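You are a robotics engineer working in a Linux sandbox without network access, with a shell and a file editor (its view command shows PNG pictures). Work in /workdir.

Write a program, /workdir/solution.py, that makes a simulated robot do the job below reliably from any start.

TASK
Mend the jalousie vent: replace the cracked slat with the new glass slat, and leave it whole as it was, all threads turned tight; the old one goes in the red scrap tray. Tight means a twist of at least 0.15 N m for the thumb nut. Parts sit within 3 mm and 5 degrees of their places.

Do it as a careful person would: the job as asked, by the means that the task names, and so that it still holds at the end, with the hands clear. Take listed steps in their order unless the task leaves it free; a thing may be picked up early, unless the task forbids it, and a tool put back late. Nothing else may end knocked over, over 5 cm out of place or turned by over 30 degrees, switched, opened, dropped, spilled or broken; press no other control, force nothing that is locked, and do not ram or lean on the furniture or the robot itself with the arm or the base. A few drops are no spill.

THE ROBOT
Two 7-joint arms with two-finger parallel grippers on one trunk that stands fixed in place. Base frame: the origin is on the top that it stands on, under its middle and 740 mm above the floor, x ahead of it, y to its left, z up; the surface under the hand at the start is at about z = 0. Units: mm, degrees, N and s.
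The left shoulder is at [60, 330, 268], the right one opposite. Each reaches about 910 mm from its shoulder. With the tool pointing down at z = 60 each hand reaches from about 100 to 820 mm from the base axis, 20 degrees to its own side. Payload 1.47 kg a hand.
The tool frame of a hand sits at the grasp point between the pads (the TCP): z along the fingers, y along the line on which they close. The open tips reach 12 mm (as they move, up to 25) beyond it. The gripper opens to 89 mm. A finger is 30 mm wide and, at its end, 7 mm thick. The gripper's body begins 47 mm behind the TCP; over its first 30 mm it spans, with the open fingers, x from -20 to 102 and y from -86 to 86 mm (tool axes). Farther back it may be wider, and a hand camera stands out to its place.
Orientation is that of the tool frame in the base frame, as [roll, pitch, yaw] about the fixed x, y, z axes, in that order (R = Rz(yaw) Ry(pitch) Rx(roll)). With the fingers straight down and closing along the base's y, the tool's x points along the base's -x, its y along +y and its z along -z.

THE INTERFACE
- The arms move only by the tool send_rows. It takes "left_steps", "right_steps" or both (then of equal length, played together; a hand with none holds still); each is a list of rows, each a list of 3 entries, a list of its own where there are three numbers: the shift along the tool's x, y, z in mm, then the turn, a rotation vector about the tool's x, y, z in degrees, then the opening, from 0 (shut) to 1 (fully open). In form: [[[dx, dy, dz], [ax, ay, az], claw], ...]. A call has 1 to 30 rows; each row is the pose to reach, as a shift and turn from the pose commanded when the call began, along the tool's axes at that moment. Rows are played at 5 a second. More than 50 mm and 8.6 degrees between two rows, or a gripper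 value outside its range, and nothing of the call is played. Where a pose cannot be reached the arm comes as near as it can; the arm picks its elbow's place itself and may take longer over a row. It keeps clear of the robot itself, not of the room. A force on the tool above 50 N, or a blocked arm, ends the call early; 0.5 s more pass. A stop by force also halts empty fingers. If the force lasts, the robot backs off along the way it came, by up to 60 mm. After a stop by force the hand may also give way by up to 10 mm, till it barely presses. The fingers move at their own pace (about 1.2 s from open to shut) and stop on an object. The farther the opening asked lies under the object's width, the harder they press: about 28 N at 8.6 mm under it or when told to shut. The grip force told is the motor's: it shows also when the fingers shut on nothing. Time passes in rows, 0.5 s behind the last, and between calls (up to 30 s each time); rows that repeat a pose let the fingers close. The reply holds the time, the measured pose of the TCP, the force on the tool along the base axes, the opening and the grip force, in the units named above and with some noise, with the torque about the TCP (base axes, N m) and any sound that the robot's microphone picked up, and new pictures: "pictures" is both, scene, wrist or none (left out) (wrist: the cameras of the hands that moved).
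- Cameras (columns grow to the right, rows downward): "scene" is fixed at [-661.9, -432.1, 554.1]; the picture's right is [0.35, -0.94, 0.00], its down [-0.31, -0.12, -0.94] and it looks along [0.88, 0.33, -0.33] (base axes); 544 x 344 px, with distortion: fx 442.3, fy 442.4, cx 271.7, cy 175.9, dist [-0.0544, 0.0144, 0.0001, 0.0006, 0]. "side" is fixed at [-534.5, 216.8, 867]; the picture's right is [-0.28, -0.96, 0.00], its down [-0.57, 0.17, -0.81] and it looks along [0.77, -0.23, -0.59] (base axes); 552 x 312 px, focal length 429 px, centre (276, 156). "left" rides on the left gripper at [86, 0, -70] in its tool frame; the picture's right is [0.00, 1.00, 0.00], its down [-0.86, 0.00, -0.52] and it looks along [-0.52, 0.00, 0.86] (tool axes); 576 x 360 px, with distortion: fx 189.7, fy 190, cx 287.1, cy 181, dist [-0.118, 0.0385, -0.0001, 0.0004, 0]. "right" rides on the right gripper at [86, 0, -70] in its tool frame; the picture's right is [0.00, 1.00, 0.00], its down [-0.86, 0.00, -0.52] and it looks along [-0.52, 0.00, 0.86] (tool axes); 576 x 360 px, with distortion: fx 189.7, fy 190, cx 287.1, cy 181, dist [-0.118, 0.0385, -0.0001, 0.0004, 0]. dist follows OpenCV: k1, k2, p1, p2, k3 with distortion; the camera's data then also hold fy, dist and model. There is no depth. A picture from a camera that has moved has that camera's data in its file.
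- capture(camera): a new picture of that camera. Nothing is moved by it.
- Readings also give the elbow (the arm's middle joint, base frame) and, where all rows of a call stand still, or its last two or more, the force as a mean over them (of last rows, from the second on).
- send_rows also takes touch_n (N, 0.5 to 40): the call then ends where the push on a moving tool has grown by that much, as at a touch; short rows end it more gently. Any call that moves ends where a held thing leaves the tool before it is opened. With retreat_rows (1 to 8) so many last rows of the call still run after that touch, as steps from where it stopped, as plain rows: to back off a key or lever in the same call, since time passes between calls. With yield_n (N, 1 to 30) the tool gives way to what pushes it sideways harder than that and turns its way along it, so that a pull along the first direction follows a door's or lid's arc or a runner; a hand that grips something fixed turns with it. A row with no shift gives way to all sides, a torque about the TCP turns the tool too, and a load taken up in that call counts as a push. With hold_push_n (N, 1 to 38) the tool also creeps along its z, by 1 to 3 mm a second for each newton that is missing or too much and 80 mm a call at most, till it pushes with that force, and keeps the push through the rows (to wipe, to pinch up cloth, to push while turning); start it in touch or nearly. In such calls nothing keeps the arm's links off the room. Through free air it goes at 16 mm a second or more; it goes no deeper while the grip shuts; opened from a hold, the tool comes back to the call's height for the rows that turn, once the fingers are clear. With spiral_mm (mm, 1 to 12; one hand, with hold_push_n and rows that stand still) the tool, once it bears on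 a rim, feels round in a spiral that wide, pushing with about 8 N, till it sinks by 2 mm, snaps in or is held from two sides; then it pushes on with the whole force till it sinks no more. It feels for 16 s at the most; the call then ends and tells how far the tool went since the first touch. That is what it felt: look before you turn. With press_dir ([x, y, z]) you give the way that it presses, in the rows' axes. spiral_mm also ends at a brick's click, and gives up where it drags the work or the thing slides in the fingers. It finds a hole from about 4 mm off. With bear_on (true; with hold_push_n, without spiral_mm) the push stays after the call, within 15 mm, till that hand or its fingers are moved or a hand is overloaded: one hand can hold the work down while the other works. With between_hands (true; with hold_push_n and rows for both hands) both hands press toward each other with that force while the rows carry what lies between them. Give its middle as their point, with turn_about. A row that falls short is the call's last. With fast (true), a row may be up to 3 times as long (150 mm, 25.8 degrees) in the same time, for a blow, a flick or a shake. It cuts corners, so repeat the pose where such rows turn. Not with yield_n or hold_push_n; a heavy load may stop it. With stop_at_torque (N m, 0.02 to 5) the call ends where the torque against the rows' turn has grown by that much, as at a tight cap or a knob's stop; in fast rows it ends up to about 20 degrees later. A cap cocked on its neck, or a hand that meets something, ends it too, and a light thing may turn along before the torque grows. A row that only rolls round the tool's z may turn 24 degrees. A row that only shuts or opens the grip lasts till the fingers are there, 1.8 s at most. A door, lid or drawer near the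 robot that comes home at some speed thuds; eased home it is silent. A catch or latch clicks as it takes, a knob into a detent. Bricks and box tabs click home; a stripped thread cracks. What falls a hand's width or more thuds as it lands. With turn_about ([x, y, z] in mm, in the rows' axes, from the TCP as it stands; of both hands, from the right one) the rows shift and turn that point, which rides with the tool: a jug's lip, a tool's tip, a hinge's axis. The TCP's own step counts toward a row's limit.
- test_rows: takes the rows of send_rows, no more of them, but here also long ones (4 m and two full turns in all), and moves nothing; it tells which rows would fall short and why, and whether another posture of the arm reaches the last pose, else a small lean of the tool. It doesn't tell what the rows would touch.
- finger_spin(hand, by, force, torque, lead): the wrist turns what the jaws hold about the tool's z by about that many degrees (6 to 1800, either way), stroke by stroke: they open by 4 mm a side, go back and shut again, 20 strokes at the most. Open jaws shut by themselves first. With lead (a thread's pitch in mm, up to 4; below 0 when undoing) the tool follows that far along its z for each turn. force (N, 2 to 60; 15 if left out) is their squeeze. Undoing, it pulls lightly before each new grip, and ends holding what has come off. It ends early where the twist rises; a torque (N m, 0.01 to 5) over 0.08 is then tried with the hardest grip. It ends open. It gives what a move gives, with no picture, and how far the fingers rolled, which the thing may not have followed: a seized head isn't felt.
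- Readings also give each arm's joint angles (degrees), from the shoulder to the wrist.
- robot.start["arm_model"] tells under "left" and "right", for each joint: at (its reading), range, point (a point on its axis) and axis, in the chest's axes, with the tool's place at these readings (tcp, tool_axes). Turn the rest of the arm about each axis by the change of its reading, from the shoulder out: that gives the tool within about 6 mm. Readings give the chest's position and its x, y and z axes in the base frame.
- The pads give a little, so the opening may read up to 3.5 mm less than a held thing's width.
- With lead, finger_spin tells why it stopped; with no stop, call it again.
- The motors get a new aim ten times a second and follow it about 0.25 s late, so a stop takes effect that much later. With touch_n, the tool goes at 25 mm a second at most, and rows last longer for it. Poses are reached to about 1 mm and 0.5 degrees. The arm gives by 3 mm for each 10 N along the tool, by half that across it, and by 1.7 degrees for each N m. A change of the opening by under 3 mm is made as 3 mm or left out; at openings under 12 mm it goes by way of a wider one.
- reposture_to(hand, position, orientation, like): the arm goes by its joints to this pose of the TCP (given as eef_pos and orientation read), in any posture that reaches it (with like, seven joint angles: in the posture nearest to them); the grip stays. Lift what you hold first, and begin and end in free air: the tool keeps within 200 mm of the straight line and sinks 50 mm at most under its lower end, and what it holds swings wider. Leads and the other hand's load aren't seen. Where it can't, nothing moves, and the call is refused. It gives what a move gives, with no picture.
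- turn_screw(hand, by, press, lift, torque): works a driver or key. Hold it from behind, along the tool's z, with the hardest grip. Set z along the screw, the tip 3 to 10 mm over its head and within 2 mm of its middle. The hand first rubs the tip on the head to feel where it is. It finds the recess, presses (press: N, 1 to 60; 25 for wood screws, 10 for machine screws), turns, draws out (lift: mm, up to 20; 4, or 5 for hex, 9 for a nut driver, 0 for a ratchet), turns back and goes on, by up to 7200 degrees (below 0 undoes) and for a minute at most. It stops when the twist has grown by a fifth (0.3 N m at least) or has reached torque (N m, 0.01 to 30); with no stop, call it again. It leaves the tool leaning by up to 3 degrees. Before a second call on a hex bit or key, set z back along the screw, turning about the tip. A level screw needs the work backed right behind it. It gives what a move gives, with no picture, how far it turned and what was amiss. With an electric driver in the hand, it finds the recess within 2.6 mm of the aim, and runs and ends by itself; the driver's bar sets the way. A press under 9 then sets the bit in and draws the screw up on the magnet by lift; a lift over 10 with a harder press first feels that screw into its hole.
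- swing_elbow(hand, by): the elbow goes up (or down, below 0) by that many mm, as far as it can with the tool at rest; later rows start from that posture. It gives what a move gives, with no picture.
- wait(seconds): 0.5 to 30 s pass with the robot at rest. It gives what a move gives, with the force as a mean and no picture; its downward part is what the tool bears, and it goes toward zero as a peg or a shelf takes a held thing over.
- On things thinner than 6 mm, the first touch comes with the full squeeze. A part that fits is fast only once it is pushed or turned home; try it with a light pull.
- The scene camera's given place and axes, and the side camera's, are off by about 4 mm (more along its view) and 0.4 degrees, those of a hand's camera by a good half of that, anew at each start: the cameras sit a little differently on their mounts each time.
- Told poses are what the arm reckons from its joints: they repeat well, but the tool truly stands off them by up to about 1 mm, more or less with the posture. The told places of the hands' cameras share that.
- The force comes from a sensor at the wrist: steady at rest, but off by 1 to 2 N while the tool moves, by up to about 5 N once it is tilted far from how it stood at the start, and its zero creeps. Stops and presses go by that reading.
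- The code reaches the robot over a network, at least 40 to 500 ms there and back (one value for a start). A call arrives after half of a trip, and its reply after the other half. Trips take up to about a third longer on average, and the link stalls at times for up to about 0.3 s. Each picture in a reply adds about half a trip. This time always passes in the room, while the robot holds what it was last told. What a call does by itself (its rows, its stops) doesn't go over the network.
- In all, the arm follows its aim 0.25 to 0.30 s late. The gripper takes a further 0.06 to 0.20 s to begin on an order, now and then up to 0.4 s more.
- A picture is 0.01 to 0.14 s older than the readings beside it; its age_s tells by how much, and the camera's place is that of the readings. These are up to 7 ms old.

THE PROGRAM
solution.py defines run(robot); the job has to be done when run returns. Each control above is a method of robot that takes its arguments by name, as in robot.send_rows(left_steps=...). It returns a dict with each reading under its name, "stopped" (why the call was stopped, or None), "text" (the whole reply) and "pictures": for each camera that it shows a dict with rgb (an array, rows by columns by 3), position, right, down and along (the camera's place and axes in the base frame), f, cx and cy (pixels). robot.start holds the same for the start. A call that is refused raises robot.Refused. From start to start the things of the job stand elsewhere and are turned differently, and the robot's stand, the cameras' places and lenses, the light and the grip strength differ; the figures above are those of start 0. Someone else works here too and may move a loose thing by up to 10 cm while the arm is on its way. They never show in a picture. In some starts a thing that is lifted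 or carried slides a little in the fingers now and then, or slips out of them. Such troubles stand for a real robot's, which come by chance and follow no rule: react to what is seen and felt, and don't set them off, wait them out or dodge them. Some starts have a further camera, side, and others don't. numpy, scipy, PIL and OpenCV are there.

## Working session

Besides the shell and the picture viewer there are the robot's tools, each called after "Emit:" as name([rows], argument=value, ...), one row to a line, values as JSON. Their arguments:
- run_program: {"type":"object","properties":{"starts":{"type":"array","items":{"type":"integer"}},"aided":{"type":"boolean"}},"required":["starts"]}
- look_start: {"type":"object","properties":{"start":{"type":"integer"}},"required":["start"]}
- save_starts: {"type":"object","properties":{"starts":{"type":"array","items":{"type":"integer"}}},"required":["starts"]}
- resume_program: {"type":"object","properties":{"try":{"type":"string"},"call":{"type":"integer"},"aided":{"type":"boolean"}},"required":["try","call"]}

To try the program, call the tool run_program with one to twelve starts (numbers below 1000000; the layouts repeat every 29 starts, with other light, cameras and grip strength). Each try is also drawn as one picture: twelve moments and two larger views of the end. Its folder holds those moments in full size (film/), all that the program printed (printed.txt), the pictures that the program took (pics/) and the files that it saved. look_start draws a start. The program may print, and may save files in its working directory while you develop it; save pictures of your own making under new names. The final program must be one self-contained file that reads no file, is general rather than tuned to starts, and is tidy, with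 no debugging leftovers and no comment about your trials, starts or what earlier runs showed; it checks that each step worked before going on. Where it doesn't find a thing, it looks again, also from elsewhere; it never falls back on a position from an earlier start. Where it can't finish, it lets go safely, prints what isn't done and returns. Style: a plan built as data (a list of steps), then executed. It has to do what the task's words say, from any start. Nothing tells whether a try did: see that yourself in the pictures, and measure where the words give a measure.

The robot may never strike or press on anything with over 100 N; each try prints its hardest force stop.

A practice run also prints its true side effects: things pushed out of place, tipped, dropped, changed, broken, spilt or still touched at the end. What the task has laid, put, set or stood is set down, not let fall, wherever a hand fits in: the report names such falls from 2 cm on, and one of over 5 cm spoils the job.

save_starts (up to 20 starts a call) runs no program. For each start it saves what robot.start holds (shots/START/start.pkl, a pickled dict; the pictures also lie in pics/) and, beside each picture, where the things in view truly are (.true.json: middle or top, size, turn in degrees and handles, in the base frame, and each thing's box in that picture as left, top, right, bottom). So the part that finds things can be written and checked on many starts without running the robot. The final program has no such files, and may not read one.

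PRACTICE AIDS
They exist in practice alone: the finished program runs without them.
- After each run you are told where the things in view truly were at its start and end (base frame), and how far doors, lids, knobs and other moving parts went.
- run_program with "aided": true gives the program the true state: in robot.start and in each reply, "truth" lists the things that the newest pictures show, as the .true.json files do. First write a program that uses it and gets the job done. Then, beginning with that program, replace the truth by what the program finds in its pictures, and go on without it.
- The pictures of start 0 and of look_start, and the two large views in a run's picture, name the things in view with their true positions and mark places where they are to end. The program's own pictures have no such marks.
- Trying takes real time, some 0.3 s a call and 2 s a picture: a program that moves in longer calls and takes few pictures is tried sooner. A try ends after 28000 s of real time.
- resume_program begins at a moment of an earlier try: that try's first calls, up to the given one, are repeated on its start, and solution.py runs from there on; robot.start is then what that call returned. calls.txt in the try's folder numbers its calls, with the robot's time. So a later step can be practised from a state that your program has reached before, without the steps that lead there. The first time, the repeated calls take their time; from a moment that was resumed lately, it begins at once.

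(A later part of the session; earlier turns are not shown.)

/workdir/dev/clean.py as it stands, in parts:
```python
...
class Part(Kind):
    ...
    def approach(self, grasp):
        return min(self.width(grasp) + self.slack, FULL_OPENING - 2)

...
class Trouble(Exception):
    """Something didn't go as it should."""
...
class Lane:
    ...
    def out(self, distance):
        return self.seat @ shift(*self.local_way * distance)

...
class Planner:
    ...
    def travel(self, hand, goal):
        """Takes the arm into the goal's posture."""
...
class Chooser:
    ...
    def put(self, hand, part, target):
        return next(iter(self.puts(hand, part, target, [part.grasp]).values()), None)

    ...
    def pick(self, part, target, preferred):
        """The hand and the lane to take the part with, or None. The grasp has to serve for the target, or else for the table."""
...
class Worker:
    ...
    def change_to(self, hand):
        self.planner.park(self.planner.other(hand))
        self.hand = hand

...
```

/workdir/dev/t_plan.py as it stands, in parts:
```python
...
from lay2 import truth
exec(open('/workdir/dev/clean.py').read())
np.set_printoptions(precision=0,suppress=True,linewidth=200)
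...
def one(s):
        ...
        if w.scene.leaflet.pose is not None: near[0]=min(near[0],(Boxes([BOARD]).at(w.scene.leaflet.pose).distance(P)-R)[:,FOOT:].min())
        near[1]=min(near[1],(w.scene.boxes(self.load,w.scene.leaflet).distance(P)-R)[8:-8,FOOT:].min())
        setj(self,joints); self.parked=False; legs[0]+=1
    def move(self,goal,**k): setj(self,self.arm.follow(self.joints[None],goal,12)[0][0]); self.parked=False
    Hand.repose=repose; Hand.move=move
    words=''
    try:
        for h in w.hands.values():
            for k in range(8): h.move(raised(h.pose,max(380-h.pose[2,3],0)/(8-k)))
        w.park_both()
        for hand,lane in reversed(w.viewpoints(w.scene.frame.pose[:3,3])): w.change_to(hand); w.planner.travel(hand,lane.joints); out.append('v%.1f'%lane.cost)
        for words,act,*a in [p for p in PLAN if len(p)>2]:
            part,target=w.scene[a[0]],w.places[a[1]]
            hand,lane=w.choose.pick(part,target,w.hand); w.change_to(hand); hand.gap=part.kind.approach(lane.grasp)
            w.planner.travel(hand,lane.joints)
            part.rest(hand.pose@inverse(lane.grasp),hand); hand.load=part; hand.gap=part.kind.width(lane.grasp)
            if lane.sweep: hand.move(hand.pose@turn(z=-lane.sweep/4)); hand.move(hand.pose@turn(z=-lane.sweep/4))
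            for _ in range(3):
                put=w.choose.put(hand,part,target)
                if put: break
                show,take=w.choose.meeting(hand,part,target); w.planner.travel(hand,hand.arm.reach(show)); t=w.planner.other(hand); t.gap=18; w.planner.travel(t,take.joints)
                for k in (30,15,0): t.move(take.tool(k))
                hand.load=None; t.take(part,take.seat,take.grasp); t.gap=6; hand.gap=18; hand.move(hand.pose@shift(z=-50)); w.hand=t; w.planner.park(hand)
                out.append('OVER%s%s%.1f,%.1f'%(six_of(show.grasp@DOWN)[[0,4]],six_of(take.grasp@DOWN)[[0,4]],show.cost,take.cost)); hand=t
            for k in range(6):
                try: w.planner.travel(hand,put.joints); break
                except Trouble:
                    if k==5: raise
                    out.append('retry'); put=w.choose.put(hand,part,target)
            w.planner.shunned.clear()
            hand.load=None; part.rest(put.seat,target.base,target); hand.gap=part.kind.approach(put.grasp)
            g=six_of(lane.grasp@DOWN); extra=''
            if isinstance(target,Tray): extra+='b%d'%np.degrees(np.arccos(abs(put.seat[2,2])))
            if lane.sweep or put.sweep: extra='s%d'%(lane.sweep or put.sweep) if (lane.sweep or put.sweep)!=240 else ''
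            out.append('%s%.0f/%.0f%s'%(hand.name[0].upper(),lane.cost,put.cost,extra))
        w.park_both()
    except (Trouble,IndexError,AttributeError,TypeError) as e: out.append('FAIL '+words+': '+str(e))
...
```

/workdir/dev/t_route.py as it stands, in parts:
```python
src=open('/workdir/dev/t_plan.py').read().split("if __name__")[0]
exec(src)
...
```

```bash
cd /workdir; python - <<'E'
s=open('/workdir/dev/t_plan.py').read()
s=s.replace("""            hand,lane=w.choose.pick(part,target,w.hand); w.change_to(hand); hand.gap=part.kind.approach(lane.grasp)
            w.planner.travel(hand,lane.joints)
""","""            for k in range(8):
                try:
                    c=w.choose.pick(part,target,w.hand)
                    if not c: raise Trouble('no pick')
                    hand,lane=c; w.change_to(hand); hand.gap=part.kind.approach(lane.grasp)
                    w.planner.travel(hand,lane.joints); break
                except Trouble as e:
                    if k==7: raise
                    out.append('re:'+str(e)[:12]); w.planner.shunned.append((w.hand,w.hand.joints))
""")
s=s.replace("""                    out.append('retry'); put=w.choose.put(hand,part,target)""","""                    out.append('retry'); w.planner.shunned.append((hand,hand.joints)); put=w.choose.put(hand,part,target)""")
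open('/workdir/dev/t_plan.py','w').write(s)
E
cp dev/clean.py /tmp/clean_a.py; sed 's#/workdir/dev/clean.py#/tmp/clean_a.py#' dev/t_plan.py > /tmp/t_plan_a.py
(PERT=4 python /tmp/t_plan_a.py 19; PERT=35 python /tmp/t_plan_a.py $(seq 1000 1057)) > /tmp/tplan3.txt 2>&1 &
cat src/28_scene.py
```

```text
# ---------------------------------------------------------------- where the things are

WHOLE_TABLE = vec(0, -680), vec(1020, 680)
# How far off a thing may be, in mm and degrees: seen from close by, held in the jaws, and come to rest in its seat.
CLOSE_BY = vec(6, 6, 0.7, 0.1, 0.1, 3)
IN_JAWS = vec(3, 0.2, 1, 0.2, 4, 0.2)
IN_SEAT = vec(3, 3, 3, 3, 3, 3)
ANYHOW = vec(15, 15, 15, 25, 25, 25)


class Scene:
    """The things of the job, and what the pictures tell of their places."""

    def __init__(self):
        self.frame, self.holder = Thing("vent", FRAME), Thing("slat holder", HOLDER)
        self.tray, self.leaflet = Thing("scrap tray", TRAY), Thing("leaflet", LEAFLET)
        self.slats = [Thing(f"slat {k + 1}", SLAT, seat, self.frame) for k, seat in enumerate(SLAT_SEATS)]
        self.things = [self.frame, self.tray, self.leaflet, self.holder, *self.slats,
                       Thing("new slat", SLAT, shift(z=10) @ turn(z=90), self.holder),
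                       Thing("keeper bar", BAR, shift(z=POST_TOP), self.frame),
                       Thing("first nut", NUT, shift(-STUD_OFFSET, 0, BAR_TOP), self.frame),
                       Thing("second nut", NUT, shift(STUD_OFFSET, 0, BAR_TOP), self.frame)]

    def __getitem__(self, name):
        return next(thing for thing in self.things if thing.name == name)

    def standing(self):
        return [thing for thing in self.things if thing.bearer is None and thing.pose is not None]

    def riders(self, bearer):
        return [thing for thing in self.things if thing.bearer is bearer and thing.kind.snug]

    def boxes(self, *but):
        return sum((thing.kind.body.at(thing.pose) for thing in self.things if thing.pose is not None and thing not in but), Boxes())

    def obstacles(self, *but):
        """What the arms keep clear of. The leaflet is tall and seen only from afar, so it is given a wider berth."""
        ignored = self.leaflet.pose is None or self.leaflet in but
        return self.boxes(*but) + (Boxes() if ignored else LEAFLET_BERTH.at(self.leaflet.pose))

    def within_vent(self, points):
        """How far inside of the vent's outline the points lie, seen from above."""
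        return np.min(vec(160, 88) - np.abs(carry(inverse(self.frame.pose), points)[..., :2]), axis=-1)

    def shape_of(self, thing):
        solids = thing.kind.solids + [solid.at(rider.local) for rider in self.riders(thing) for solid in rider.kind.solids]
        own = sum((rider.kind.body.at(rider.local) for rider in self.things if rider.bearer is thing), thing.kind.body)
        return Shape(solids, 360 / thing.kind.turns, own if thing.kind is not TRAY else Boxes())

    def others(self, thing, colour=None):
        """The boxes of all but this thing and what it bears; with a colour, of the parts that are of it."""
        return self.boxes(*(other for other in self.things if thing in (other, other.bearer)
                            or colour and not (isinstance(other.kind, Part) and other.kind.solids[0].colour == colour)))

    def measure(self, thing, pose, views, spread, reaches=(6, 3, 2), **options):
        return fit(self.shape_of(thing), pose, views, spread, reaches, self.others(thing), **options)

    def find(self, thing, views, low, high):
        """The best fit for a thing that stands on the table between two corners, or None."""
        shape, others, fits = self.shape_of(thing), self.others(thing), []
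        peaks = search(shape, views, low, high, 10, 4, others)
        for pose, score in (peak for peak in peaks if peak[1] > max(0.12, peaks[0][1] / 2)):
            starts = [pose, pose @ turn(z=180)] if thing is self.leaflet else [pose]
            if len(shape.solids) == 1:
                starts += self.silhouettes(thing, shape, views, pose[:3, 3]).climb(np.array(starts * 20), ON_TABLE, resting=False)[:1]
            for found in (fit(shape, start, views, ON_TABLE, (10, 6, 4, 3), others) for start in starts):
                if found.support > 0.15 and found.agreeing > 15:
                    fits.append((score * found.support, len(fits), found))
        return max(fits)[-1] if fits else None

    def find_all(self, views):
        """Looks for the things that aren't found yet. Tells whether none is missing, or the leaflet lies over some."""
        for thing in (self.frame, self.tray, self.leaflet, self.holder):
            found = thing.local is None and self.find(thing, views, *WHOLE_TABLE)
            if found:
                thing.local = found.pose
        return len(self.standing()) == 4 or self.leaflet.local is None and self.find_toppled_leaflet(views)

    def find_toppled_leaflet(self, views):
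        found = self.find(Thing("leaflet", TOPPLED_LEAFLET), views, *WHOLE_TABLE)
        if found:
            self.leaflet.local = found.pose @ tipped(TOPPLED)
        return bool(found)

    def silhouettes(self, thing, shape, views, around):
        return Silhouettes(shape, views, self.others(thing), self.others(thing, shape.solids[0].colour), around)

    def confirm(self, part, view):
        """The fit of a part close to where it is taken to be."""
        return self.silhouettes(part, self.shape_of(part), [view], part.pose[:3, 3]).best_fit([part.pose], IN_SEAT)

    def follow(self, thing, views, far=False):
        """Measures a thing on the table anew from close by; with far, it may have been moved. Tells whether it is seen."""
        starts = [levelled(thing.pose)]
        if thing is self.frame:
            found = far and self.find(thing, views, thing.pose[:2, 3] - 130, thing.pose[:2, 3] + 130)
            starts += [found.pose] if found and apart(found.pose, thing.pose)[1] < 60 else []
            found = max((self.measure(thing, start, views, CLOSE_BY, (10, 5, 3, 2)) for start in starts), key=lambda one: one.support)
        else:
            silhouettes = self.silhouettes(thing, self.shape_of(thing), views, thing.pose[:3, 3])
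            if far:
                seeds = np.array([shift(*offset) @ starts[0] for offset in lattice(*[np.arange(-108, 109, 12)] * 2, 0)])
                starts += silhouettes.climb(seeds, ON_TABLE, resting=False)
            found = silhouettes.best_fit(starts, CLOSE_BY)
        if found.convincing:
            thing.local = found.pose
        return found.convincing

    def follow_in_jaws(self, part, views):
        """Measures how a held part has slid along the pads, and if that doesn't fit, how far it has swung between them.
        The hand's own camera sees a slat edge-on, and can't tell its swing."""
        pads = part.bearer.pose @ shift(z=PAD)
        grip = inverse(pads) @ part.pose
        silhouettes = self.silhouettes(part, Shape([solid.at(grip) for solid in part.kind.solids]), views, pads[:3, 3])
        found = silhouettes.best_fit([pads @ shift(x=along) for along in (0, -16, -8, 8, 16)], IN_JAWS)
        if found.fill < 0.5 and (len(views) > 1 or part.kind.width(part.grasp) > 10):
            seeds = pads @ nudges(lattice((-10, 0, 10), (-8, 0, 8), range(-60, 61, 6)) @ np.eye(6)[[0, 2, 4]])
            found = silhouettes.best_fit([found.pose] + silhouettes.climb(seeds, vec(6, 0, 4, 0, 6, 0), resting=False), IN_JAWS)
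        if found.convincing:
            part.rest(found.pose @ grip, part.bearer)

    def find_lost(self, part, views, around, reach, seats=()):
        """The pose of a part that lies anyhow within reach of that point, or None. It most likely lies in a seat or level."""
        middle = part.kind.middle
        shape = Shape([solid.at(inverse(middle)) for solid in part.kind.solids])
        silhouettes, random = self.silhouettes(part, shape, views, around), np.random.default_rng(0)
        across = np.arange(-reach, reach, 9)
        spots = lattice(across + around[0], across + around[1], np.arange(6, 125, 12)).reshape(len(across), -1, 3)
        shown = sum(shown for _, shown in silhouettes.look_up(spots)).ravel() - spots[..., 2].ravel() / 400
        spots = spots.reshape(-1, 3)[np.argsort(-shown)[:int(part.kind.size[0] * 2)]]
        sixes = random.normal(size=(4000, 6)) * vec(3, 3, 3, 12, 12, 0)
        sixes[:, 3] = np.where(random.random(len(sixes)) < 0.5, sixes[:, 3], random.uniform(-180, 180, len(sixes)))
        seeds = np.array([flat(*spot[:2], random.uniform(0, 360), spot[2]) for spot in random.choice(spots, len(sixes))]) @ nudges(sixes)
        spread = ANYHOW * (1, 1, 1, 1, *[min(1, 100 / part.kind.size[0])] * 2)
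        rough = silhouettes.best_fit(silhouettes.climb(seeds, spread, resting=True), IN_SEAT)
        if rough.fill < 0.4 or rough.area < part.kind.size[0] * 3:
            return None

        def sound(guesses):
            fits = (silhouettes.best_fit([guess], IN_SEAT) for guess in guesses)
            return [found for found in fits if found.support > rough.support - 0.05 and found.area > 0.8 * rough.area]

        seated = sound(seat @ middle for seat in seats if apart(seat @ middle, rough.pose)[0] < 40)
        lying = [found for found in sound(raised(levelled(rough.pose), rough.pose[2, 3]) @ lie for lie in part.kind.lies)
                 if abs(silhouettes.clearance(found.pose[None])[0]) < 2.4]
        return max(seated or lying or [rough], key=lambda found: found.area * (1 + found.support / 4)).pose @ inverse(middle)

    def taped_slat(self, views):
        """The slat that is marked as cracked by blue tape, or None."""
        face = lattice(np.linspace(-65, 65, 40), 0, np.linspace(35, 73, 12))
        blue = [np.sum(evidence(views, "blue", carry(slat.pose, face), self.boxes(slat))) for slat in self.slats]
        second, first = sorted(blue)[-2:]
        return self.slats[np.argmax(blue)] if first > 2 * second + 2 else None
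```

```bash
cd /workdir; cat src/24_fit.py src/20_views.py; cat dev/wrap.py
```

```text
# ---------------------------------------------------------------- finding shapes in pictures

ON_TABLE = vec(15, 15, 0, 0, 0, 8)
MOUNT_SPREAD = vec(2.5, 2.5, 3.5, 0.3, 0.3, 0.3)


def evidence(views, colour, points, hidden_by=Boxes()):
    """For each point, the share of the views onto it that show the colour there."""
    shown, count = np.zeros(len(points)), np.zeros(len(points))
    for view in views:
        pixels, seen = view.project(points)
        seen[seen] = ~(view.hidden_by + hidden_by).hide(view.pose[:3, 3], points[seen])
        columns, rows = np.rint(pixels[seen]).astype(int).T
        shown[seen] += view.maps[colour][rows, columns]
        count += seen
    return shown / np.maximum(count, 1 + 0.25 * (len(views) > 2))


def search(shape, views, low, high, step, count, blocked=Boxes()):
    """The likeliest places of a shape that stands on the table between two corners, beside what is blocked, with their scores."""
    pad = math.ceil((np.linalg.norm(shape.edges[:, 0, :2], axis=1).max() + 30) / step)
    xs, ys = (np.arange(-pad, math.ceil((b - a) / step) + pad) * step + a for a, b in zip(low, high))
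    layers, marks = {}, []
    for solid in shape.solids:
        share = 1 / sum(other.colour == solid.colour for other in shape.solids) / len(set(shape.edge_colours))
        for points, sign in zip(solid.paint(), (1.0, -0.7)):
            for point in points:
                key = solid.colour, step * round(point[2] / step)
                if key not in layers:
                    layers[key] = evidence(views, key[0], lattice(xs, ys, key[1])).reshape(len(xs), -1).astype(np.float32)
                marks.append((layers[key], point, sign * share / len(points)))
    yaws = np.linspace(0, shape.period, max(1, round(shape.period * pad / 80)), endpoint=False)
    scores = np.zeros((len(yaws), len(xs) - 2 * pad, len(ys) - 2 * pad), np.float32)
    for score, yaw in zip(scores, yaws):
        cells = pad + np.rint(carry(turn(z=yaw), [mark[1] for mark in marks])[:, :2] / step).astype(int)
        for (layer, _, weight), (i, j) in zip(marks, cells):
            score += np.float32(weight) * layer[i:i + score.shape[0], j:j + score.shape[1]]
    scores[:, blocked.distance(lattice(xs[pad:-pad], ys[pad:-pad], 8)).reshape(scores.shape[1:]) < 35] = -1
    peaks = np.argwhere(scores == ndimage.maximum_filter(scores, (9, 7, 7), mode=("wrap", "nearest", "nearest")))
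    peaks = peaks[np.argsort(-scores[tuple(peaks.T)])[:count]]
    return [(flat(xs[i + pad], ys[j + pad], yaws[k]), float(scores[k, i, j])) for k, i, j in peaks]


def match_edges(shape, pose, view, camera, hidden_by, reach):
    """Looks across each visible edge of the shape, up to reach pixels, for the picture's edge of that colour."""
    eye, edges = carry(inverse(pose), camera[:3, 3]), shape.edges
    facing = np.einsum("nfk,nk->nf", edges[:, 2:4], eye - edges[:, 0]) > 0
    pixels, seen = view.project(carry(pose, edges[:, 0]), camera)
    seen &= facing[:, 0] != facing[:, 1]
    seen[seen] = ~(shape.boxes.at(pose) + view.hidden_by + hidden_by).hide(camera[:3, 3], carry(pose, edges[seen, 0]))
    edges, pixels, colours = edges[seen], pixels[seen], shape.edge_colours[seen]
    if not len(edges):
        return np.zeros((0, 3)), np.zeros((0, 2)), np.zeros((0, 2)), np.zeros(0)
    along = view.project(carry(pose, edges[:, 0] + edges[:, 1]), camera)[0] - pixels
    outward = unit(along[:, ::-1] * (1, -1) + 1e-9)
    outward *= np.sign(np.sum(outward * (pixels - view.project(carry(pose, edges[:, 4]), camera)[0]), axis=1))[:, None]
    offsets = np.arange(-reach - 2, reach + 2.1, 0.5)
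    line = pixels[:, None] + offsets[:, None] * outward[:, None]
    strip = [line + side * outward[:, None, ::-1] * (1, -1) for side in (-1, 0, 1)]
    rgb = np.mean([sample(view.rgb, row) for row in strip], axis=0)
    colour = np.zeros(line.shape[:2])
    for name in set(colours):
        colour[colours == name] = sample(view.maps[name], line[colours == name])
    steep = np.linalg.norm(rgb[:, 5:-3] - rgb[:, 3:-5], axis=2) + 1e-6
    ends = np.clip(colour[:, :-8] - colour[:, 8:], 0, 1)
    best = np.clip(np.argmax(steep * ends * np.exp(-0.5 * (offsets[4:-4] / reach) ** 2), axis=1), 2, steep.shape[1] - 3)
    rows, near = np.arange(len(best))[:, None], best[:, None] + np.arange(-2, 3)
    crest = np.maximum(steep[rows, near] - 0.6 * steep[rows, near].max(axis=1, keepdims=True), 0)
    offset = np.sum(crest * offsets[4:-4][near], axis=1) / crest.sum(axis=1)
    weight = np.clip(2 * ends[rows[:, 0], best] - 0.5, 0, 1) * np.clip(steep[rows[:, 0], best] / 12, 0, 1)
    return edges[:, 0], pixels + offset[:, None] * outward, outward, weight * np.clip(np.linalg.norm(along, axis=1) * 2, 0, 1) ** 0.5


@dataclasses.dataclass
class Fit:
    """A pose, with how many points of its edges agree with the views and their share, and the same for its area."""
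    pose: np.ndarray
    mount: np.ndarray
    agreeing: float
    support: float
    area: float = 0.0
    fill: float = 0.0

    @property
    def convincing(self):
        by_edges = self.support > 0.3 and self.agreeing > 15 or self.support > 0.18 and self.agreeing > 70
        return by_edges and self.fill >= 0 or self.fill > 0.6 and self.area > 50


def fit(shape, pose, views, spread=ON_TABLE, reaches=(10, 6, 3, 2), hidden_by=Boxes(), with_mount=False):
    """Lays the shape's edges onto those in the views. spread tells how far off each of the pose's six values may be."""
    spread = np.r_[spread, MOUNT_SPREAD * with_mount]
    free, values = spread > 0, np.zeros(12)

    def unpack(scaled):
        values[free] = scaled * spread[free]
        return pose @ nudge(values[:6]), nudge(values[6:])

    def misses(scaled):
        place, mount = unpack(scaled)
        return np.concatenate([np.sum((view.project(carry(place, points), view.pose @ mount)[0] - found) * outward, axis=1)
                               for view, (points, found, outward, _) in zip(views, matches)])

    scaled = np.zeros(free.sum())
    for reach in reaches:
        place, mount = unpack(scaled)
        matches = [match_edges(shape, place, view, view.pose @ mount, hidden_by, reach) for view in views]
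        weights = np.concatenate([match[3] for match in matches])
        for tolerance in reach * vec(0.6, 0.3, 0.2, 0.2):
            miss = misses(scaled)
            slopes = np.column_stack([(misses(scaled + 1e-4 * axis) - miss) / 1e-4 for axis in np.eye(len(scaled))])
            trust = weights / (1 + (miss / tolerance) ** 2) ** 2
            normal = slopes.T @ (slopes * trust[:, None]) + np.eye(len(scaled))
            scaled = scaled - np.linalg.solve(normal, slopes.T @ (miss * trust) + scaled)
    agreeing = float(np.sum(weights * (np.abs(misses(scaled)) < 0.5 * reaches[-1])))
    return Fit(*unpack(scaled), agreeing, agreeing / max(len(weights), 1))


class Silhouettes:
    """Rates poses of a shape by how well it fills what shows its colour in the views, unless its lookalikes explain that."""

    def __init__(self, shape, views, others, lookalikes, around):
        self.points, self.normals = (np.concatenate(rows) for rows in zip(*(solid.faces() for solid in shape.solids)))
        self.shape, self.views, self.others, self.around, self.layers = shape, views, others, around, []
        for view in views:
            eye, rays = view.pose[:3, 3], view.rays()
            shown = 2 * cv2.resize(view.maps[shape.solids[0].colour], rays.shape[1::-1], interpolation=cv2.INTER_AREA) - 1
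            depth = (others + view.hidden_by).entry(eye, rays)
            explained = lookalikes.entry(eye, rays, grown=2) < depth
            self.layers.append((view, rays, np.dstack([np.minimum(shown, 1 - explained), depth]).astype(np.float32)))

    def cover(self, pose):
        """For each pixel that the shape covers, its area in square mm: above 0 for the colour, below 0 for another."""
        areas = []
        for view, rays, layer in self.layers:
            eye, (shown, depth) = view.pose[:3, 3], np.moveaxis(layer, -1, 0)
            front = np.minimum(depth, self.shape.boxes.at(pose).entry(eye, rays))
            own = self.shape.own.at(pose).entry(eye, rays, grown=0)
            areas.append(shown * (own < np.minimum(front + 4, FAR)) * np.sum(np.square(eye - self.around)) * 4 / view.focal.prod())
        return np.concatenate(areas, axis=None) / len(self.views)

    def look_up(self, points):
        """For each view: the ways to its eye, and at each point 1 for the colour, -1 for another, 0 if it can't tell."""
        for view, _, layer in self.layers:
            ways = view.pose[:3, 3] - points
            far = np.linalg.norm(ways, axis=-1)
            pixels, seen = view.project(points)
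            shown, depth = np.moveaxis(sample(layer, pixels / 2 - 0.25), -1, 0)
            scale = np.sum(np.square(view.pose[:3, 3] - self.around)) / far ** 3
            yield ways * scale[..., None], shown * (seen & (far < depth + 3))

    def rate(self, poses):
        """For many poses at once, roughly what their covers add up to."""
        normals = self.normals @ poses[:, :3, :3].transpose(0, 2, 1)
        return np.mean([np.sum(np.maximum(np.sum(normals * ways, axis=-1), 0) * shown, axis=1)
                        for ways, shown in self.look_up(carry_each(poses, self.points))], axis=0)

    def clearance(self, poses):
        """For each pose, how far it floats over the table and the other things; below 0 where it sinks in."""
        points = carry_each(poses, self.points)
        return np.minimum(self.others.distance(points), points[..., 2]).min(axis=1)

    def climb(self, poses, spread, resting):
        """Improves the poses by ever smaller random steps, and keeps the few best."""
        def score(poses):
            unlikely = np.maximum(np.abs(self.clearance(poses) - 0.5) - 1.5, 0) / 8 if resting else 0
            return self.rate(poses) * (0.5 + 0.5 / (1 + unlikely ** 2))

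        random, scores, rounds = np.random.default_rng(0), score(poses), 40 if resting else 16
        for scale, count in zip(np.geomspace(1, 0.1, rounds), np.geomspace(120 if resting else 20, 3, rounds)):
            best = np.argsort(-scores)[:round(count)]
            steps = random.normal(size=(len(best), 8 + int(60 / count), 6)) * spread * scale
            steps *= (random.random(steps.shape) < 0.5) * (np.arange(steps.shape[1]) > 0)[:, None]
            trials = poses[best, None] @ nudges(steps.reshape(-1, 6)).reshape(len(best), -1, 4, 4)
            scores = score(trials.reshape(-1, 4, 4)).reshape(len(best), -1)
            poses, scores = trials[np.arange(len(best)), scores.argmax(axis=1)], scores.max(axis=1)
        return list(poses)

    def best_fit(self, starts, spread):
        """Fits the edges from each of the starts. The first counts unless another is clearly better where the two differ."""
        fits = [fit(self.shape, start, self.views, spread, (8, 4, 3, 2), self.others) for start in starts]
        covers = np.array([self.cover(found.pose) for found in fits])
        gains = np.sum(covers - covers[0] - 0.4 * np.abs(covers - covers[0]), axis=1) - 20 * (np.arange(len(fits)) > 0)
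        found, cover = fits[np.argmax(gains)], covers[np.argmax(gains)]
        return dataclasses.replace(found, area=cover.sum(), fill=cover.sum() / (np.abs(cover).sum() + 1))


# ---------------------------------------------------------------- pictures

# The shades of each colour as log(red / green), log(blue / green) and log(green), told from those of the table's wood.
WOOD = vec(0.15, -0.27, 5.0)
COLOURS = {
    "yellow": [(0.08, -0.5, 0.2), (0.15, -0.9, -0.4), (-0.03, -0.27, 0.3)],
    "brown": [(0.17, 0.08, -0.6), (0.24, -0.1, -1), (0.06, 0.24, -0.2)],
    "red": [(0.54, 0.09, -0.8)],
    "glass": [(-0.26, 0.1, -0.2), (-0.18, 0.01, -0.3), (-0.27, 0.13, 0.3)],
    "white": [(-0.11, 0.22, 0.5), (-0.1, 0.17, 0.5)],
    "blue": [(-0.5, 0.6, -0.5)],
    "glare": [(-0.14, -0.02, 0.75)],
    "other": [(0.01, 0, 0.3), (0.08, -0.2, -0.6), (0, 0.04, 0.3), (-0.28, -0.3, -0.9), (-0.11, 0.15, -1.7), (-0.38, -0.05, -0.7), (0.02, -0.15, -0.7)]}
COLOUR_SCALE = vec(1.0, 1.0, 0.12)


def sample(image, pixels):
    """The image's values at these pixels, which lie along the last axis."""
    grid = pixels.reshape(len(pixels), -1, 2).astype(np.float32)
    values = cv2.remap(image, grid, None, cv2.INTER_LINEAR, borderMode=cv2.BORDER_REPLICATE)
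    return values.reshape(pixels.shape[:-1] + image.shape[2:])


def colour_cast(tones):
    """The table's tone in this light: the commonest of those that wood may have."""
    guesses = np.r_[np.zeros((1, 3)), tones[::17][np.linalg.norm(tones[::17], axis=1) < 0.22]]
    common = np.sum(spatial.distance.cdist(guesses, tones[::3]) < 0.05, axis=1)
    cast = guesses[np.argmax((common + 20) * np.exp(-50 * np.square(guesses).sum(axis=1)))]
    for reach in (0.08, 0.06):
        near = tones[np.linalg.norm(tones - cast, axis=1) < reach]
        cast = np.median(near, axis=0) if len(near) > 100 else cast
    return cast


class View:
    """One picture, its camera, and for each colour a map of how likely a pixel is of it."""

    def __init__(self, picture, mount=np.eye(4), hidden_by=None):
        self.rgb = picture["rgb"].astype(np.float32)
        self.told = np.eye(4)
        self.told[:3] = np.column_stack([picture[key] for key in ("right", "down", "along", "position")])
        self.pose = self.told @ mount
        self.focal = vec(picture["f"], picture.get("fy", picture["f"]))
        self.centre = vec(picture["cx"], picture["cy"])
        self.distortion = picture.get("dist", [0.0] * 5)
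        self.hidden_by = hidden_by or Boxes()
        tone = np.log(cv2.GaussianBlur(self.rgb, (0, 0), 0.6) + 8)
        tone = np.stack([tone[..., 0] - tone[..., 1], tone[..., 2] - tone[..., 1], tone[..., 1]], axis=-1)
        tone = (tone - WOOD) * COLOUR_SCALE
        tone = tone.reshape(-1, 3) - colour_cast(tone[::4, ::4].reshape(-1, 3))
        misses = np.array([spatial.distance.cdist(np.multiply(shades, COLOUR_SCALE), tone, "sqeuclidean").min(axis=0)
                           for shades in COLOURS.values()], np.float32).reshape(len(COLOURS), *self.rgb.shape[:2])
        odds = np.exp((misses.min(axis=0) - misses) / 0.005)
        self.maps = dict(zip(COLOURS, odds / odds.sum(axis=0)))
        self.maps["glass"] += self.maps["blue"] + self.maps["glare"]
        self.maps["yellow"] += 0.6 * self.maps["glare"]

    def project(self, points, pose=None):
        """The pixels of the points, and which of them lie in the picture."""
        local = carry(inverse(self.pose if pose is None else pose), points)
        ray = local[..., :2] / np.maximum(local[..., 2:], 1.0)
        x, y = ray[..., 0], ray[..., 1]
        k1, k2, p1, p2, k3 = self.distortion
        r2 = x * x + y * y
        skew = np.stack([2 * p1 * x * y + p2 * (r2 + 2 * x * x), p1 * (r2 + 2 * y * y) + 2 * p2 * x * y], axis=-1)
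        pixels = (ray * (1 + r2 * (k1 + r2 * (k2 + r2 * k3)))[..., None] + skew) * self.focal + self.centre
        inside = np.all((pixels > 3) & (pixels < vec(*self.rgb.shape[1::-1]) - 4), axis=-1)
        return pixels, inside & (local[..., 2] > 10) & (r2 < 5)

    def rays(self):
        """The way that every other pixel looks, in the base frame."""
        columns, rows = np.meshgrid(*(np.arange(0.5, length, 2) for length in self.rgb.shape[1::-1]))
        pixels = (np.stack([columns, rows], axis=-1) - self.centre) / self.focal
        ideal = cv2.undistortPoints(pixels.reshape(-1, 1, 2), np.eye(3), vec(*self.distortion)).reshape(pixels.shape)
        return unit(np.dstack([ideal, np.ones_like(rows)])) @ self.pose[:3, :3].T


# ================= dev logging =================
import os, pickle, builtins, time, traceback
LOG = open('log.txt', 'w'); PICS = []; STATE = {'n': 0, 't': 0, 'truth': None}
def log(*a): builtins.print(*a, file=LOG, flush=True)
def print(*a):
    log('##', *a)
    if a and ('trouble' in a[0] or 'Not done' in a[0]) and a[0] not in STATE.setdefault('said', []) and len(STATE['said']) < 5: STATE['said'].append(a[0]); builtins.print(str(a[0])[:70])
def r1(v, n=1): return '[' + ' '.join(('%%.%df' % n) % x for x in np.ravel(v)) + ']'
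def p6(P): return r1(np.r_[P[:3, 3], yaw_of(P)])
class Spy:
    def __init__(s, robot): s.r = robot; s.start = robot.start; s.Refused = robot.Refused; s.last = dict(robot.start)
    def __getattr__(s, name):
        f = getattr(s.r, name)
        def call(**k):
            STATE['n'] += 1
            try: rep = f(**k)
            except s.Refused as e:
                log('%d REFUSED %s %s %s' % (STATE['n'], name, str(e)[:60], r1(k.get('like', []), 0))); raise
            if name == 'capture':
                cam = k['camera']; STATE['truth'] = rep.get('truth')
                PICS.append(dict(tag=str(STATE['n']), cam=cam, pic=rep['pictures'][cam], read={a: b for a, b in s.last.items() if a not in ('pictures', 'truth', 'arm_model')}, truth=rep.get('truth')))
                return rep
            s.last = rep
            h = k.get('hand') or ('left' if 'left_steps' in k else 'right'); rows = k.get(h + '_steps')
            opt = {a: b for a, b in k.items() if a not in (h + '_steps', 'position', 'orientation', 'like', 'hand')}
            what = '%dx%s%s' % (len(rows), r1(rows[-1][0]), r1(rows[-1][1], 0) if np.abs(rows[-1][1]).max() > .5 else '') if rows else 'REPOSE dq%.0f' % np.abs(np.subtract(k['like'], rep[h + '_joint angles'])).max()
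            odd = [l[:150] for l in rep['text'].split('\n') if any(w in l for w in ('reach', 'leant', 'sound', 'heard', 'thud', 'crack', 'click', 'went since'))]
            log('%d t%d %s %s %s-> %s F%s Mz%.2f g%.1f %s %s' % (STATE['n'], rep['time_s'], h[0], what, opt or '', r1(rep[h + '_eef_pos']), r1(rep[h + '_wrist_force']), rep[h + '_moment'][2], rep[h + '_finger_gap'], 'STOP ' + rep['stopped'].split(': ', 1)[-1][:45] if rep['stopped'] else '', odd or ''))
            return rep
        return call
NAMES = {**{'slat %d' % k: 'glass slat' for k in range(1, 5)}, 'vent': 'jalousie frame', 'first nut': 'thumb nut', 'second nut': 'thumb nut', 'new slat': 'glass slat'}
def true_of(thing, pose):
    c = [t for t in STATE['truth'] or [] if t['name'] == NAMES.get(thing.name, thing.name) and 'centre' in t]
    if not c or pose is None: return ''
    mid = carry(pose, (0, 0, {NUT: 8, BAR: 6, SLAT: 37.5}.get(thing.kind, 0)))
    t = min(c, key=lambda t: np.linalg.norm(np.subtract(t['centre'], mid)))
    return 'err%s tilt%s/%.0f' % (r1(np.r_[mid - t['centre'], wrap(yaw_of(pose) - t['yaw'], 90) * (thing.kind is not NUT)][[0, 1, 2, 3] if isinstance(thing.kind, Part) else [0, 1, 3]]), t.get('tilt'), tilt_of(pose))
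def state_of(sc): return [(t.name, None if t.local is None else t.local.copy(), getattr(t.bearer, 'name', None)) for t in sc.things]
def patch(cls, name):
    def deco(f):
        real = getattr(cls, name); setattr(cls, name, lambda *a, **k: f(real, *a, **k))
    return deco
def quality():
    f = STATE['fit']; return 's%.2f n%d f%.2f a%d%s' % (f.support, f.agreeing, f.fill, f.area, '' if f.convincing else ' NO')
@patch(Silhouettes, 'best_fit')
def _(real, *a): STATE['fit'] = real(*a); return STATE['fit']
@patch(Scene, 'measure')
def _(real, sc, thing, pose, *a, **k):
    f = real(sc, thing, pose, *a, **k)
    if STATE.get('fit') is None or f.support > STATE['fit'].support or len(a[0]) > 1: STATE['fit'] = f
    if len(a[0]) > 1: log('   measure@%s %s %s %s' % (PICS[-1]['tag'], quality(), true_of(thing, f.pose), 'mount' + r1(six_of(f.mount), 2) if k.get('with_mount') else ''))
    return f
@patch(Hand, 'look')
def _(real, hand, *o):
    v = real(hand, *o); PICS[-1].update(camera=v.pose, things=state_of(STATE['w'].scene), tool=hand.pose); return v
@patch(Scene, 'follow')
def _(real, sc, thing, views, far=False):
    before, things, STATE['fit'] = thing.pose, state_of(sc), None; ok = real(sc, thing, views, far)
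    log('   follow@%s %s%s d%s %s %s' % (PICS[-1]['tag'], thing.name, ' far' * far, r1(six_of(inverse(before) @ STATE['fit'].pose)[[0, 1, 2, 5]]), quality(), true_of(thing, STATE['fit'].pose)))
    if len(views) == 1: PICS[-1].setdefault('fits', []).extend([dict(name=thing.name, start=before, pose=thing.pose, spread=CLOSE_BY, things=things)] * (1 + far))
    return ok
@patch(Scene, 'confirm')
def _(real, sc, part, view):
    f = real(sc, part, view)
    log('   confirm@%s %s d%s %s %s' % (PICS[-1]['tag'], part.name, r1(six_of(inverse(part.pose) @ f.pose)), quality(), true_of(part, f.pose)))
    PICS[-1].setdefault('fits', []).append(dict(name=part.name, start=part.pose, pose=f.pose, spread=IN_SEAT, things=state_of(sc)))
    return f
@patch(Scene, 'find')
def _(real, sc, thing, views, low, high):
    f = real(sc, thing, views, low, high)
    if len(views) > 1: log('   find@%s %s %s' % (PICS[-1]['tag'], thing.name, f and '%s s%.2f n%d %s' % (p6(f.pose), f.support, f.agreeing, true_of(thing, f.pose))))
    return f
@patch(Scene, 'taped_slat')
def _(real, sc, views):
    face = lattice(np.linspace(-65, 65, 40), 0, np.linspace(35, 73, 12))
    log('   blue', r1([np.sum(evidence(views, "blue", carry(slat.pose, face), sc.boxes(slat))) for slat in sc.slats]))
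    return real(sc, views)
@patch(Scene, 'follow_in_jaws')
def _(real, sc, part, view):
    before = part.pose; real(sc, part, view)
    log('   jaws@%s %s d%s %s %s' % (PICS[-1]['tag'], part.name, r1(six_of(inverse(before) @ part.pose)), quality(), true_of(part, part.pose)))
    PICS[-1]['jaws'] = dict(n=len(view), name=part.name, before=before, after=part.pose, tool=part.bearer.pose)
@patch(Scene, 'find_lost')
def _(real, sc, part, views, around, reach, seats=()):
    PICS[-1]['lost'] = dict(name=part.name, n=len(views), around=around, reach=reach, seats=seats, things=state_of(sc))
    pose = real(sc, part, views, around, reach, seats)
    log('   lost@%s %s %s %s %s' % (PICS[-1]['tag'], part.name, pose is not None and p6(pose @ part.kind.middle), quality(), true_of(part, pose)))
    return pose
@patch(Worker, 'onlookers')
def _(real, w):
    views = real(w); part = w.hand.load
    PICS[-1]['onlookers'] = dict(n=len(views), things=state_of(w.scene), hand=w.hand.name, load=part and part.name, gaps={k: h.gap for k, h in w.hands.items()},
                                 poses={k: h.pose for k, h in w.hands.items()}, joints={k: h.joints for k, h in w.hands.items()})
    return views
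@patch(Chooser, 'pick')
def _(real, c, part, *a):
    r = real(c, part, *a)
    if not r: log('   pick None'); return r
    hand, lane = r
    log('   pick %s from %s by %s cost%.1f grasp%s way%s sweep%d' % (part.name, type(part.place).__name__, hand.name, lane.cost, r1(six_of(lane.grasp @ DOWN), 0), r1(lane.way), lane.sweep)); return hand, lane
@patch(Chooser, 'put')
def _(real, c, hand, part, target):
    lane = real(c, hand, part, target)
    log('   put %s in %s %s' % (part.name, type(target).__name__, lane and 'cost%.1f seat%s tilt%.0f sweep%d' % (lane.cost, p6(lane.seat), tilt_of(lane.seat), lane.sweep))); return lane
@patch(Worker, '__init__')
def _(real, w, robot): real(w, robot); STATE['w'] = w
START = int(os.getcwd().split('start')[-1]) if 'start' in os.getcwd() else None
if os.path.exists('/workdir/dev/trial.py'): exec(open('/workdir/dev/trial.py').read())
_run = run
def run(robot):
    try: _run(Spy(robot))
    except Exception:
        log(traceback.format_exc()); builtins.print('CRASH', traceback.format_exc()[-300:])
    finally:
        pickle.dump(PICS, open('log.pkl', 'wb')); log('cpu', time.process_time())
```

```bash
cd /workdir; cat src/32_hand.py | sed -n 1,156p; cat dev/vis.py | head -50; grep -n "SLAT" src/26_things.py
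```

```text
# ---------------------------------------------------------------- the hands

MOST_ROWS, TRIES_WITH_ONE_GRIP = 30, 3
GIVE = vec(0.15, 0.15, 0.3)


class Trouble(Exception):
    """Something didn't go as it should."""


class InTheWay(Exception):
    """To get at a part, others have to be taken off first."""


@dataclasses.dataclass
class Exit:
    """How a hand gets out from among the things: the way, how far along it, its jaws if empty, and its force when free."""
    way: np.ndarray
    end: np.ndarray
    opening: float
    force: np.ndarray


def finger_tip(gap):
    return 25 - 13 * np.clip((gap - 20) / 69, 0, 1) ** 2


def gripper_boxes(gap):
    """The parts of the gripper that hide things from its own camera, in the tool frame."""
    tip = finger_tip(gap)
    return Boxes([(shift(z=-79), vec(48, 120, 66))]
                 + [(shift(0, side * (gap / 2 + 8), tip - 30), vec(33, 18.5, 62)) for side in SIDES]
                 + [(shift(0, side * (gap / 2 + 24), tip - 72), vec(34, 50, 44)) for side in SIDES])


def finger_balls(gap):
    """Balls that cover the fingers, in the tool frame: x, y, z, the radius, and the room wanted around it."""
    one = [(x, y, z, radius, room) for x in (-10, 10)
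           for y, z, radius, room in ((3.5, 20.5, 4.5, 3), (7.5, 3, 8, 5), (7.5, -15, 8, 5))]
    one += [(0, 12, -38, 16, 8), (0, 32, -60, 20, 10)]
    return np.array([(x, side * (gap / 2 + y), z + finger_tip(gap) - 25, *rest) for side in SIDES for x, y, z, *rest in one])


def room_between_grippers(part, held, taken):
    """The room that a gripper which opens round the part has beside the one that holds it."""
    holding, taking = (np.r_[HAND_BALLS, finger_balls(gap)[:, :4]] for gap in (part.kind.width(held), part.kind.approach(taken)))
    gaps = spatial.distance.cdist(carry(held, holding[:, :3]), carry(taken, taking[:, :3]))
    return np.min(gaps - holding[:, 3:] - taking[:, 3])


class Hand:
    """One hand: its newest readings, what it holds, and its moves."""

    def __init__(self, robot, name):
        self.robot, self.name, self.arm = robot, name, Arm(robot.start, name)
        self.opening, self.mount, self.parked, self.exit = FULL_OPENING, np.eye(4), None, None
        self.load, self.tries = None, 0
        self.note(robot.start)

    def note(self, reply):
        self.pose = shift(*reply[f"{self.name}_eef_pos"])
        self.pose[:3, :3] = Rotation.from_euler("xyz", reply[f"{self.name}_orientation"], degrees=True).as_matrix()
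        self.joints, self.force, self.moment = (
            vec(*reply[f"{self.name}_{key}"]) for key in ("joint angles", "wrist_force", "moment"))
        self.gap = reply[f"{self.name}_finger_gap"]

    def check(self, reply, may_stop=False):
        """Takes in a move's reply. Tells whether a touch or a twist that was asked for has ended it."""
        self.note(reply)
        self.parked, stopped = None, reply["stopped"] or ""
        if self.load and self.gap < self.load.kind.width(self.load.grasp) - 4:
            lost, self.load = self.load, None
            lost.lose()
            raise Trouble(f"the {lost.name} slipped out of the fingers")
        if stopped and not (may_stop and any(words in stopped for words in ("asked", "sank"))):
            raise Trouble(f"the {self.name} hand {stopped}")
        return bool(stopped)

    def send(self, rows, **options):
        steps = [[row[:3].tolist(), row[3:].tolist(), self.opening / FULL_OPENING] for row in rows]
        return self.robot.send_rows(**{f"{self.name}_steps": steps}, **options)

    def play(self, rows, **options):
        """Plays the rows. If they fall short, it goes back, so that the arm stands where it was told to."""
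        reply = self.send(rows, **options)
        if "out of reach" in reply["text"] and not reply["stopped"]:
            self.check(self.send([six_of(inverse(nudge(rows[-1])) @ nudge(row)) for row in rows[-2::-1] + [np.zeros(6)]]))
            raise Trouble(f"the {self.name} arm falls short")
        return self.check(reply, may_stop=bool(options))

    def move(self, goal, pace=20.0, **options):
        """Goes straight to the goal, by pace mm a row."""
        step = six_of(inverse(self.pose) @ goal)
        count = math.ceil(max(min(np.linalg.norm(step[:3]) / pace, MOST_ROWS), np.linalg.norm(step[3:]) / 7, 1))
        return self.play([step * (k + 1) / count for k in range(count)], **options)

    def settle(self, goal):
        """Corrects the small misses that friction in the joints leaves."""
        for share in (1, 0.7, 0.6, 0.5):
            miss = six_of(inverse(self.pose) @ goal)
            if np.linalg.norm(miss[:3]) < 0.35 and np.linalg.norm(miss[3:]) < 0.15:
                return
            self.move(self.pose @ nudge(miss * share), pace=5)

    def roll(self, degrees, lead=0.0, pace=24.0, aside=vec(0, 0, 0), **options):
        """Rolls about the tool's z, going along it by lead mm a turn. The first row only sets the jaws."""
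        step = np.r_[aside + lead * degrees / 360 * UP, 0, 0, degrees]
        count = math.ceil(max(abs(degrees) / pace, np.linalg.norm(step[:3]) / 0.5, 1))
        return self.play([step * k / count for k in range(count + 1)], **options)

    def strain_from(self, rest):
        """How far the force that has grown since it read rest bends the tool aside, along the tool's axes."""
        return (self.force - rest) @ self.pose[:3, :3] * GIVE

    def set_jaws(self, opening):
        if opening != self.opening:
            self.opening = opening
            self.play([np.zeros(6)])

    def feels(self, part, grasp):
        return abs(self.gap - part.kind.width(grasp)) < 3.5

    def expect_between_jaws(self, part, grasp):
        if not self.feels(part, grasp):
            part.lose()
            raise Trouble(f"the jaws shut to {self.gap:.0f} mm, not on the {part.name}")

    def take(self, part, seat, grasp):
        """Notes that the hand holds the part, which the jaws have centred and lined up."""
        along, _, deeper = (inverse(self.pose) @ seat @ grasp)[:3, 3]
        part.rest(self.pose @ shift(along, 0, deeper) @ inverse(grasp), self)
        self.load, self.tries = part, 0

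    def let_go(self, place=None, seat=None):
        """Opens the jaws. Without a place, the part has to be found again."""
        part, opening = self.load, self.load.kind.approach(self.load.grasp)
        self.load = None
        if place:
            part.rest(seat, place.base, place)
        else:
            part.lose()
        self.set_jaws(opening)

    def feel_for_hole(self, push, radius):
        self.play([np.zeros(6)] * 2, hold_push_n=push, spiral_mm=radius)

    def repose(self, pose, joints):
        angles = Rotation.from_matrix(pose[:3, :3]).as_euler("xyz", degrees=True)
        self.check(self.robot.reposture_to(hand=self.name, position=pose[:3, 3].tolist(),
                                           orientation=angles.tolist(), like=joints.tolist()))

    def look(self, *other_hands):
        picture = self.robot.capture(camera=self.name)["pictures"][self.name]
        return View(picture, self.mount, sum((gripper_boxes(hand.gap).at(hand.pose) for hand in (self, *other_hands)), Boxes()))
import pickle,sys,time,glob,os,json
os.environ['OMP_NUM_THREADS']='1'; os.environ['OPENBLAS_NUM_THREADS']='1'
sys.path.insert(0,'/workdir/dev'); sys.path.insert(0,'/workdir')
from mont import mont
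from lay2 import truth
exec(open('/workdir/dev/clean.py').read())
np.set_printoptions(precision=2,suppress=True,linewidth=170)
def toolpose(r,h):
    T=np.eye(4); T[:3,:3]=Rotation.from_euler('xyz',r[h+'_orientation'],degrees=True).as_matrix(); T[:3,3]=r[h+'_eef_pos']; return T
def logview(l,mount=np.eye(4)):
    h=l['cam']
    hb=gripper_boxes(l['read'][h+'_finger_gap']).at(toolpose(l['read'],h)) if h in('left','right') else None
    v=View(l['pic'],mount,hb)
    if 'camera' in l: v.pose=l['camera']
    return v
def draw(v,items,mount=np.eye(4),sc=2,reach=2,hb=Boxes()):
    im=cv2.resize(v.rgb[:,:,::-1].astype(np.uint8),None,fx=sc,fy=sc,interpolation=cv2.INTER_CUBIC)
    for shape,pose in items:
        pts,found,out,w=match_edges(shape,pose,v,v.pose@mount,hb,reach)
        px=v.project(carry(pose,pts),v.pose@mount)[0]
        for p,f,o,ww in zip(px,found,out,w):
            c=(0,255,0) if ww>.3 and abs((p-f)@o)<1 else (0,0,255) if ww>.3 else (255,0,255)
            cv2.circle(im,tuple(np.rint(((p+.5)*sc-.5)*16).astype(int)),16,c,-1,cv2.LINE_AA,4)
    return im
def load(r):
    L=pickle.load(open(f'/workdir/runs/{r}/log.pkl','rb'))
    for l in L:
        if 'camera' not in l:
            if l.get('fits'): l['camera']=l['fits'][-1]['camera']
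            elif l.get('jaws'): l['camera']=l['jaws']['camera']
    return L
73:SLAT_SEATS = [shift(29.3 + 55 * k, 0, 44.3) @ turn(y=30.9) @ turn(z=90) @ shift(z=-37.5) for k in range(-2, 2)]
80:PRINTED_SLATS = [Solid("glass", BOARD[0] @ shift(x, y, 2) @ turn(z=slant), (length, width, 1), top_only=True)
86:LEAFLET = Kind([Solid("white", *BOARD), *PRINTED_SLATS], Boxes([BOARD, block(420, 190, 6)]), turns=1)
106:SLAT = Part(
```

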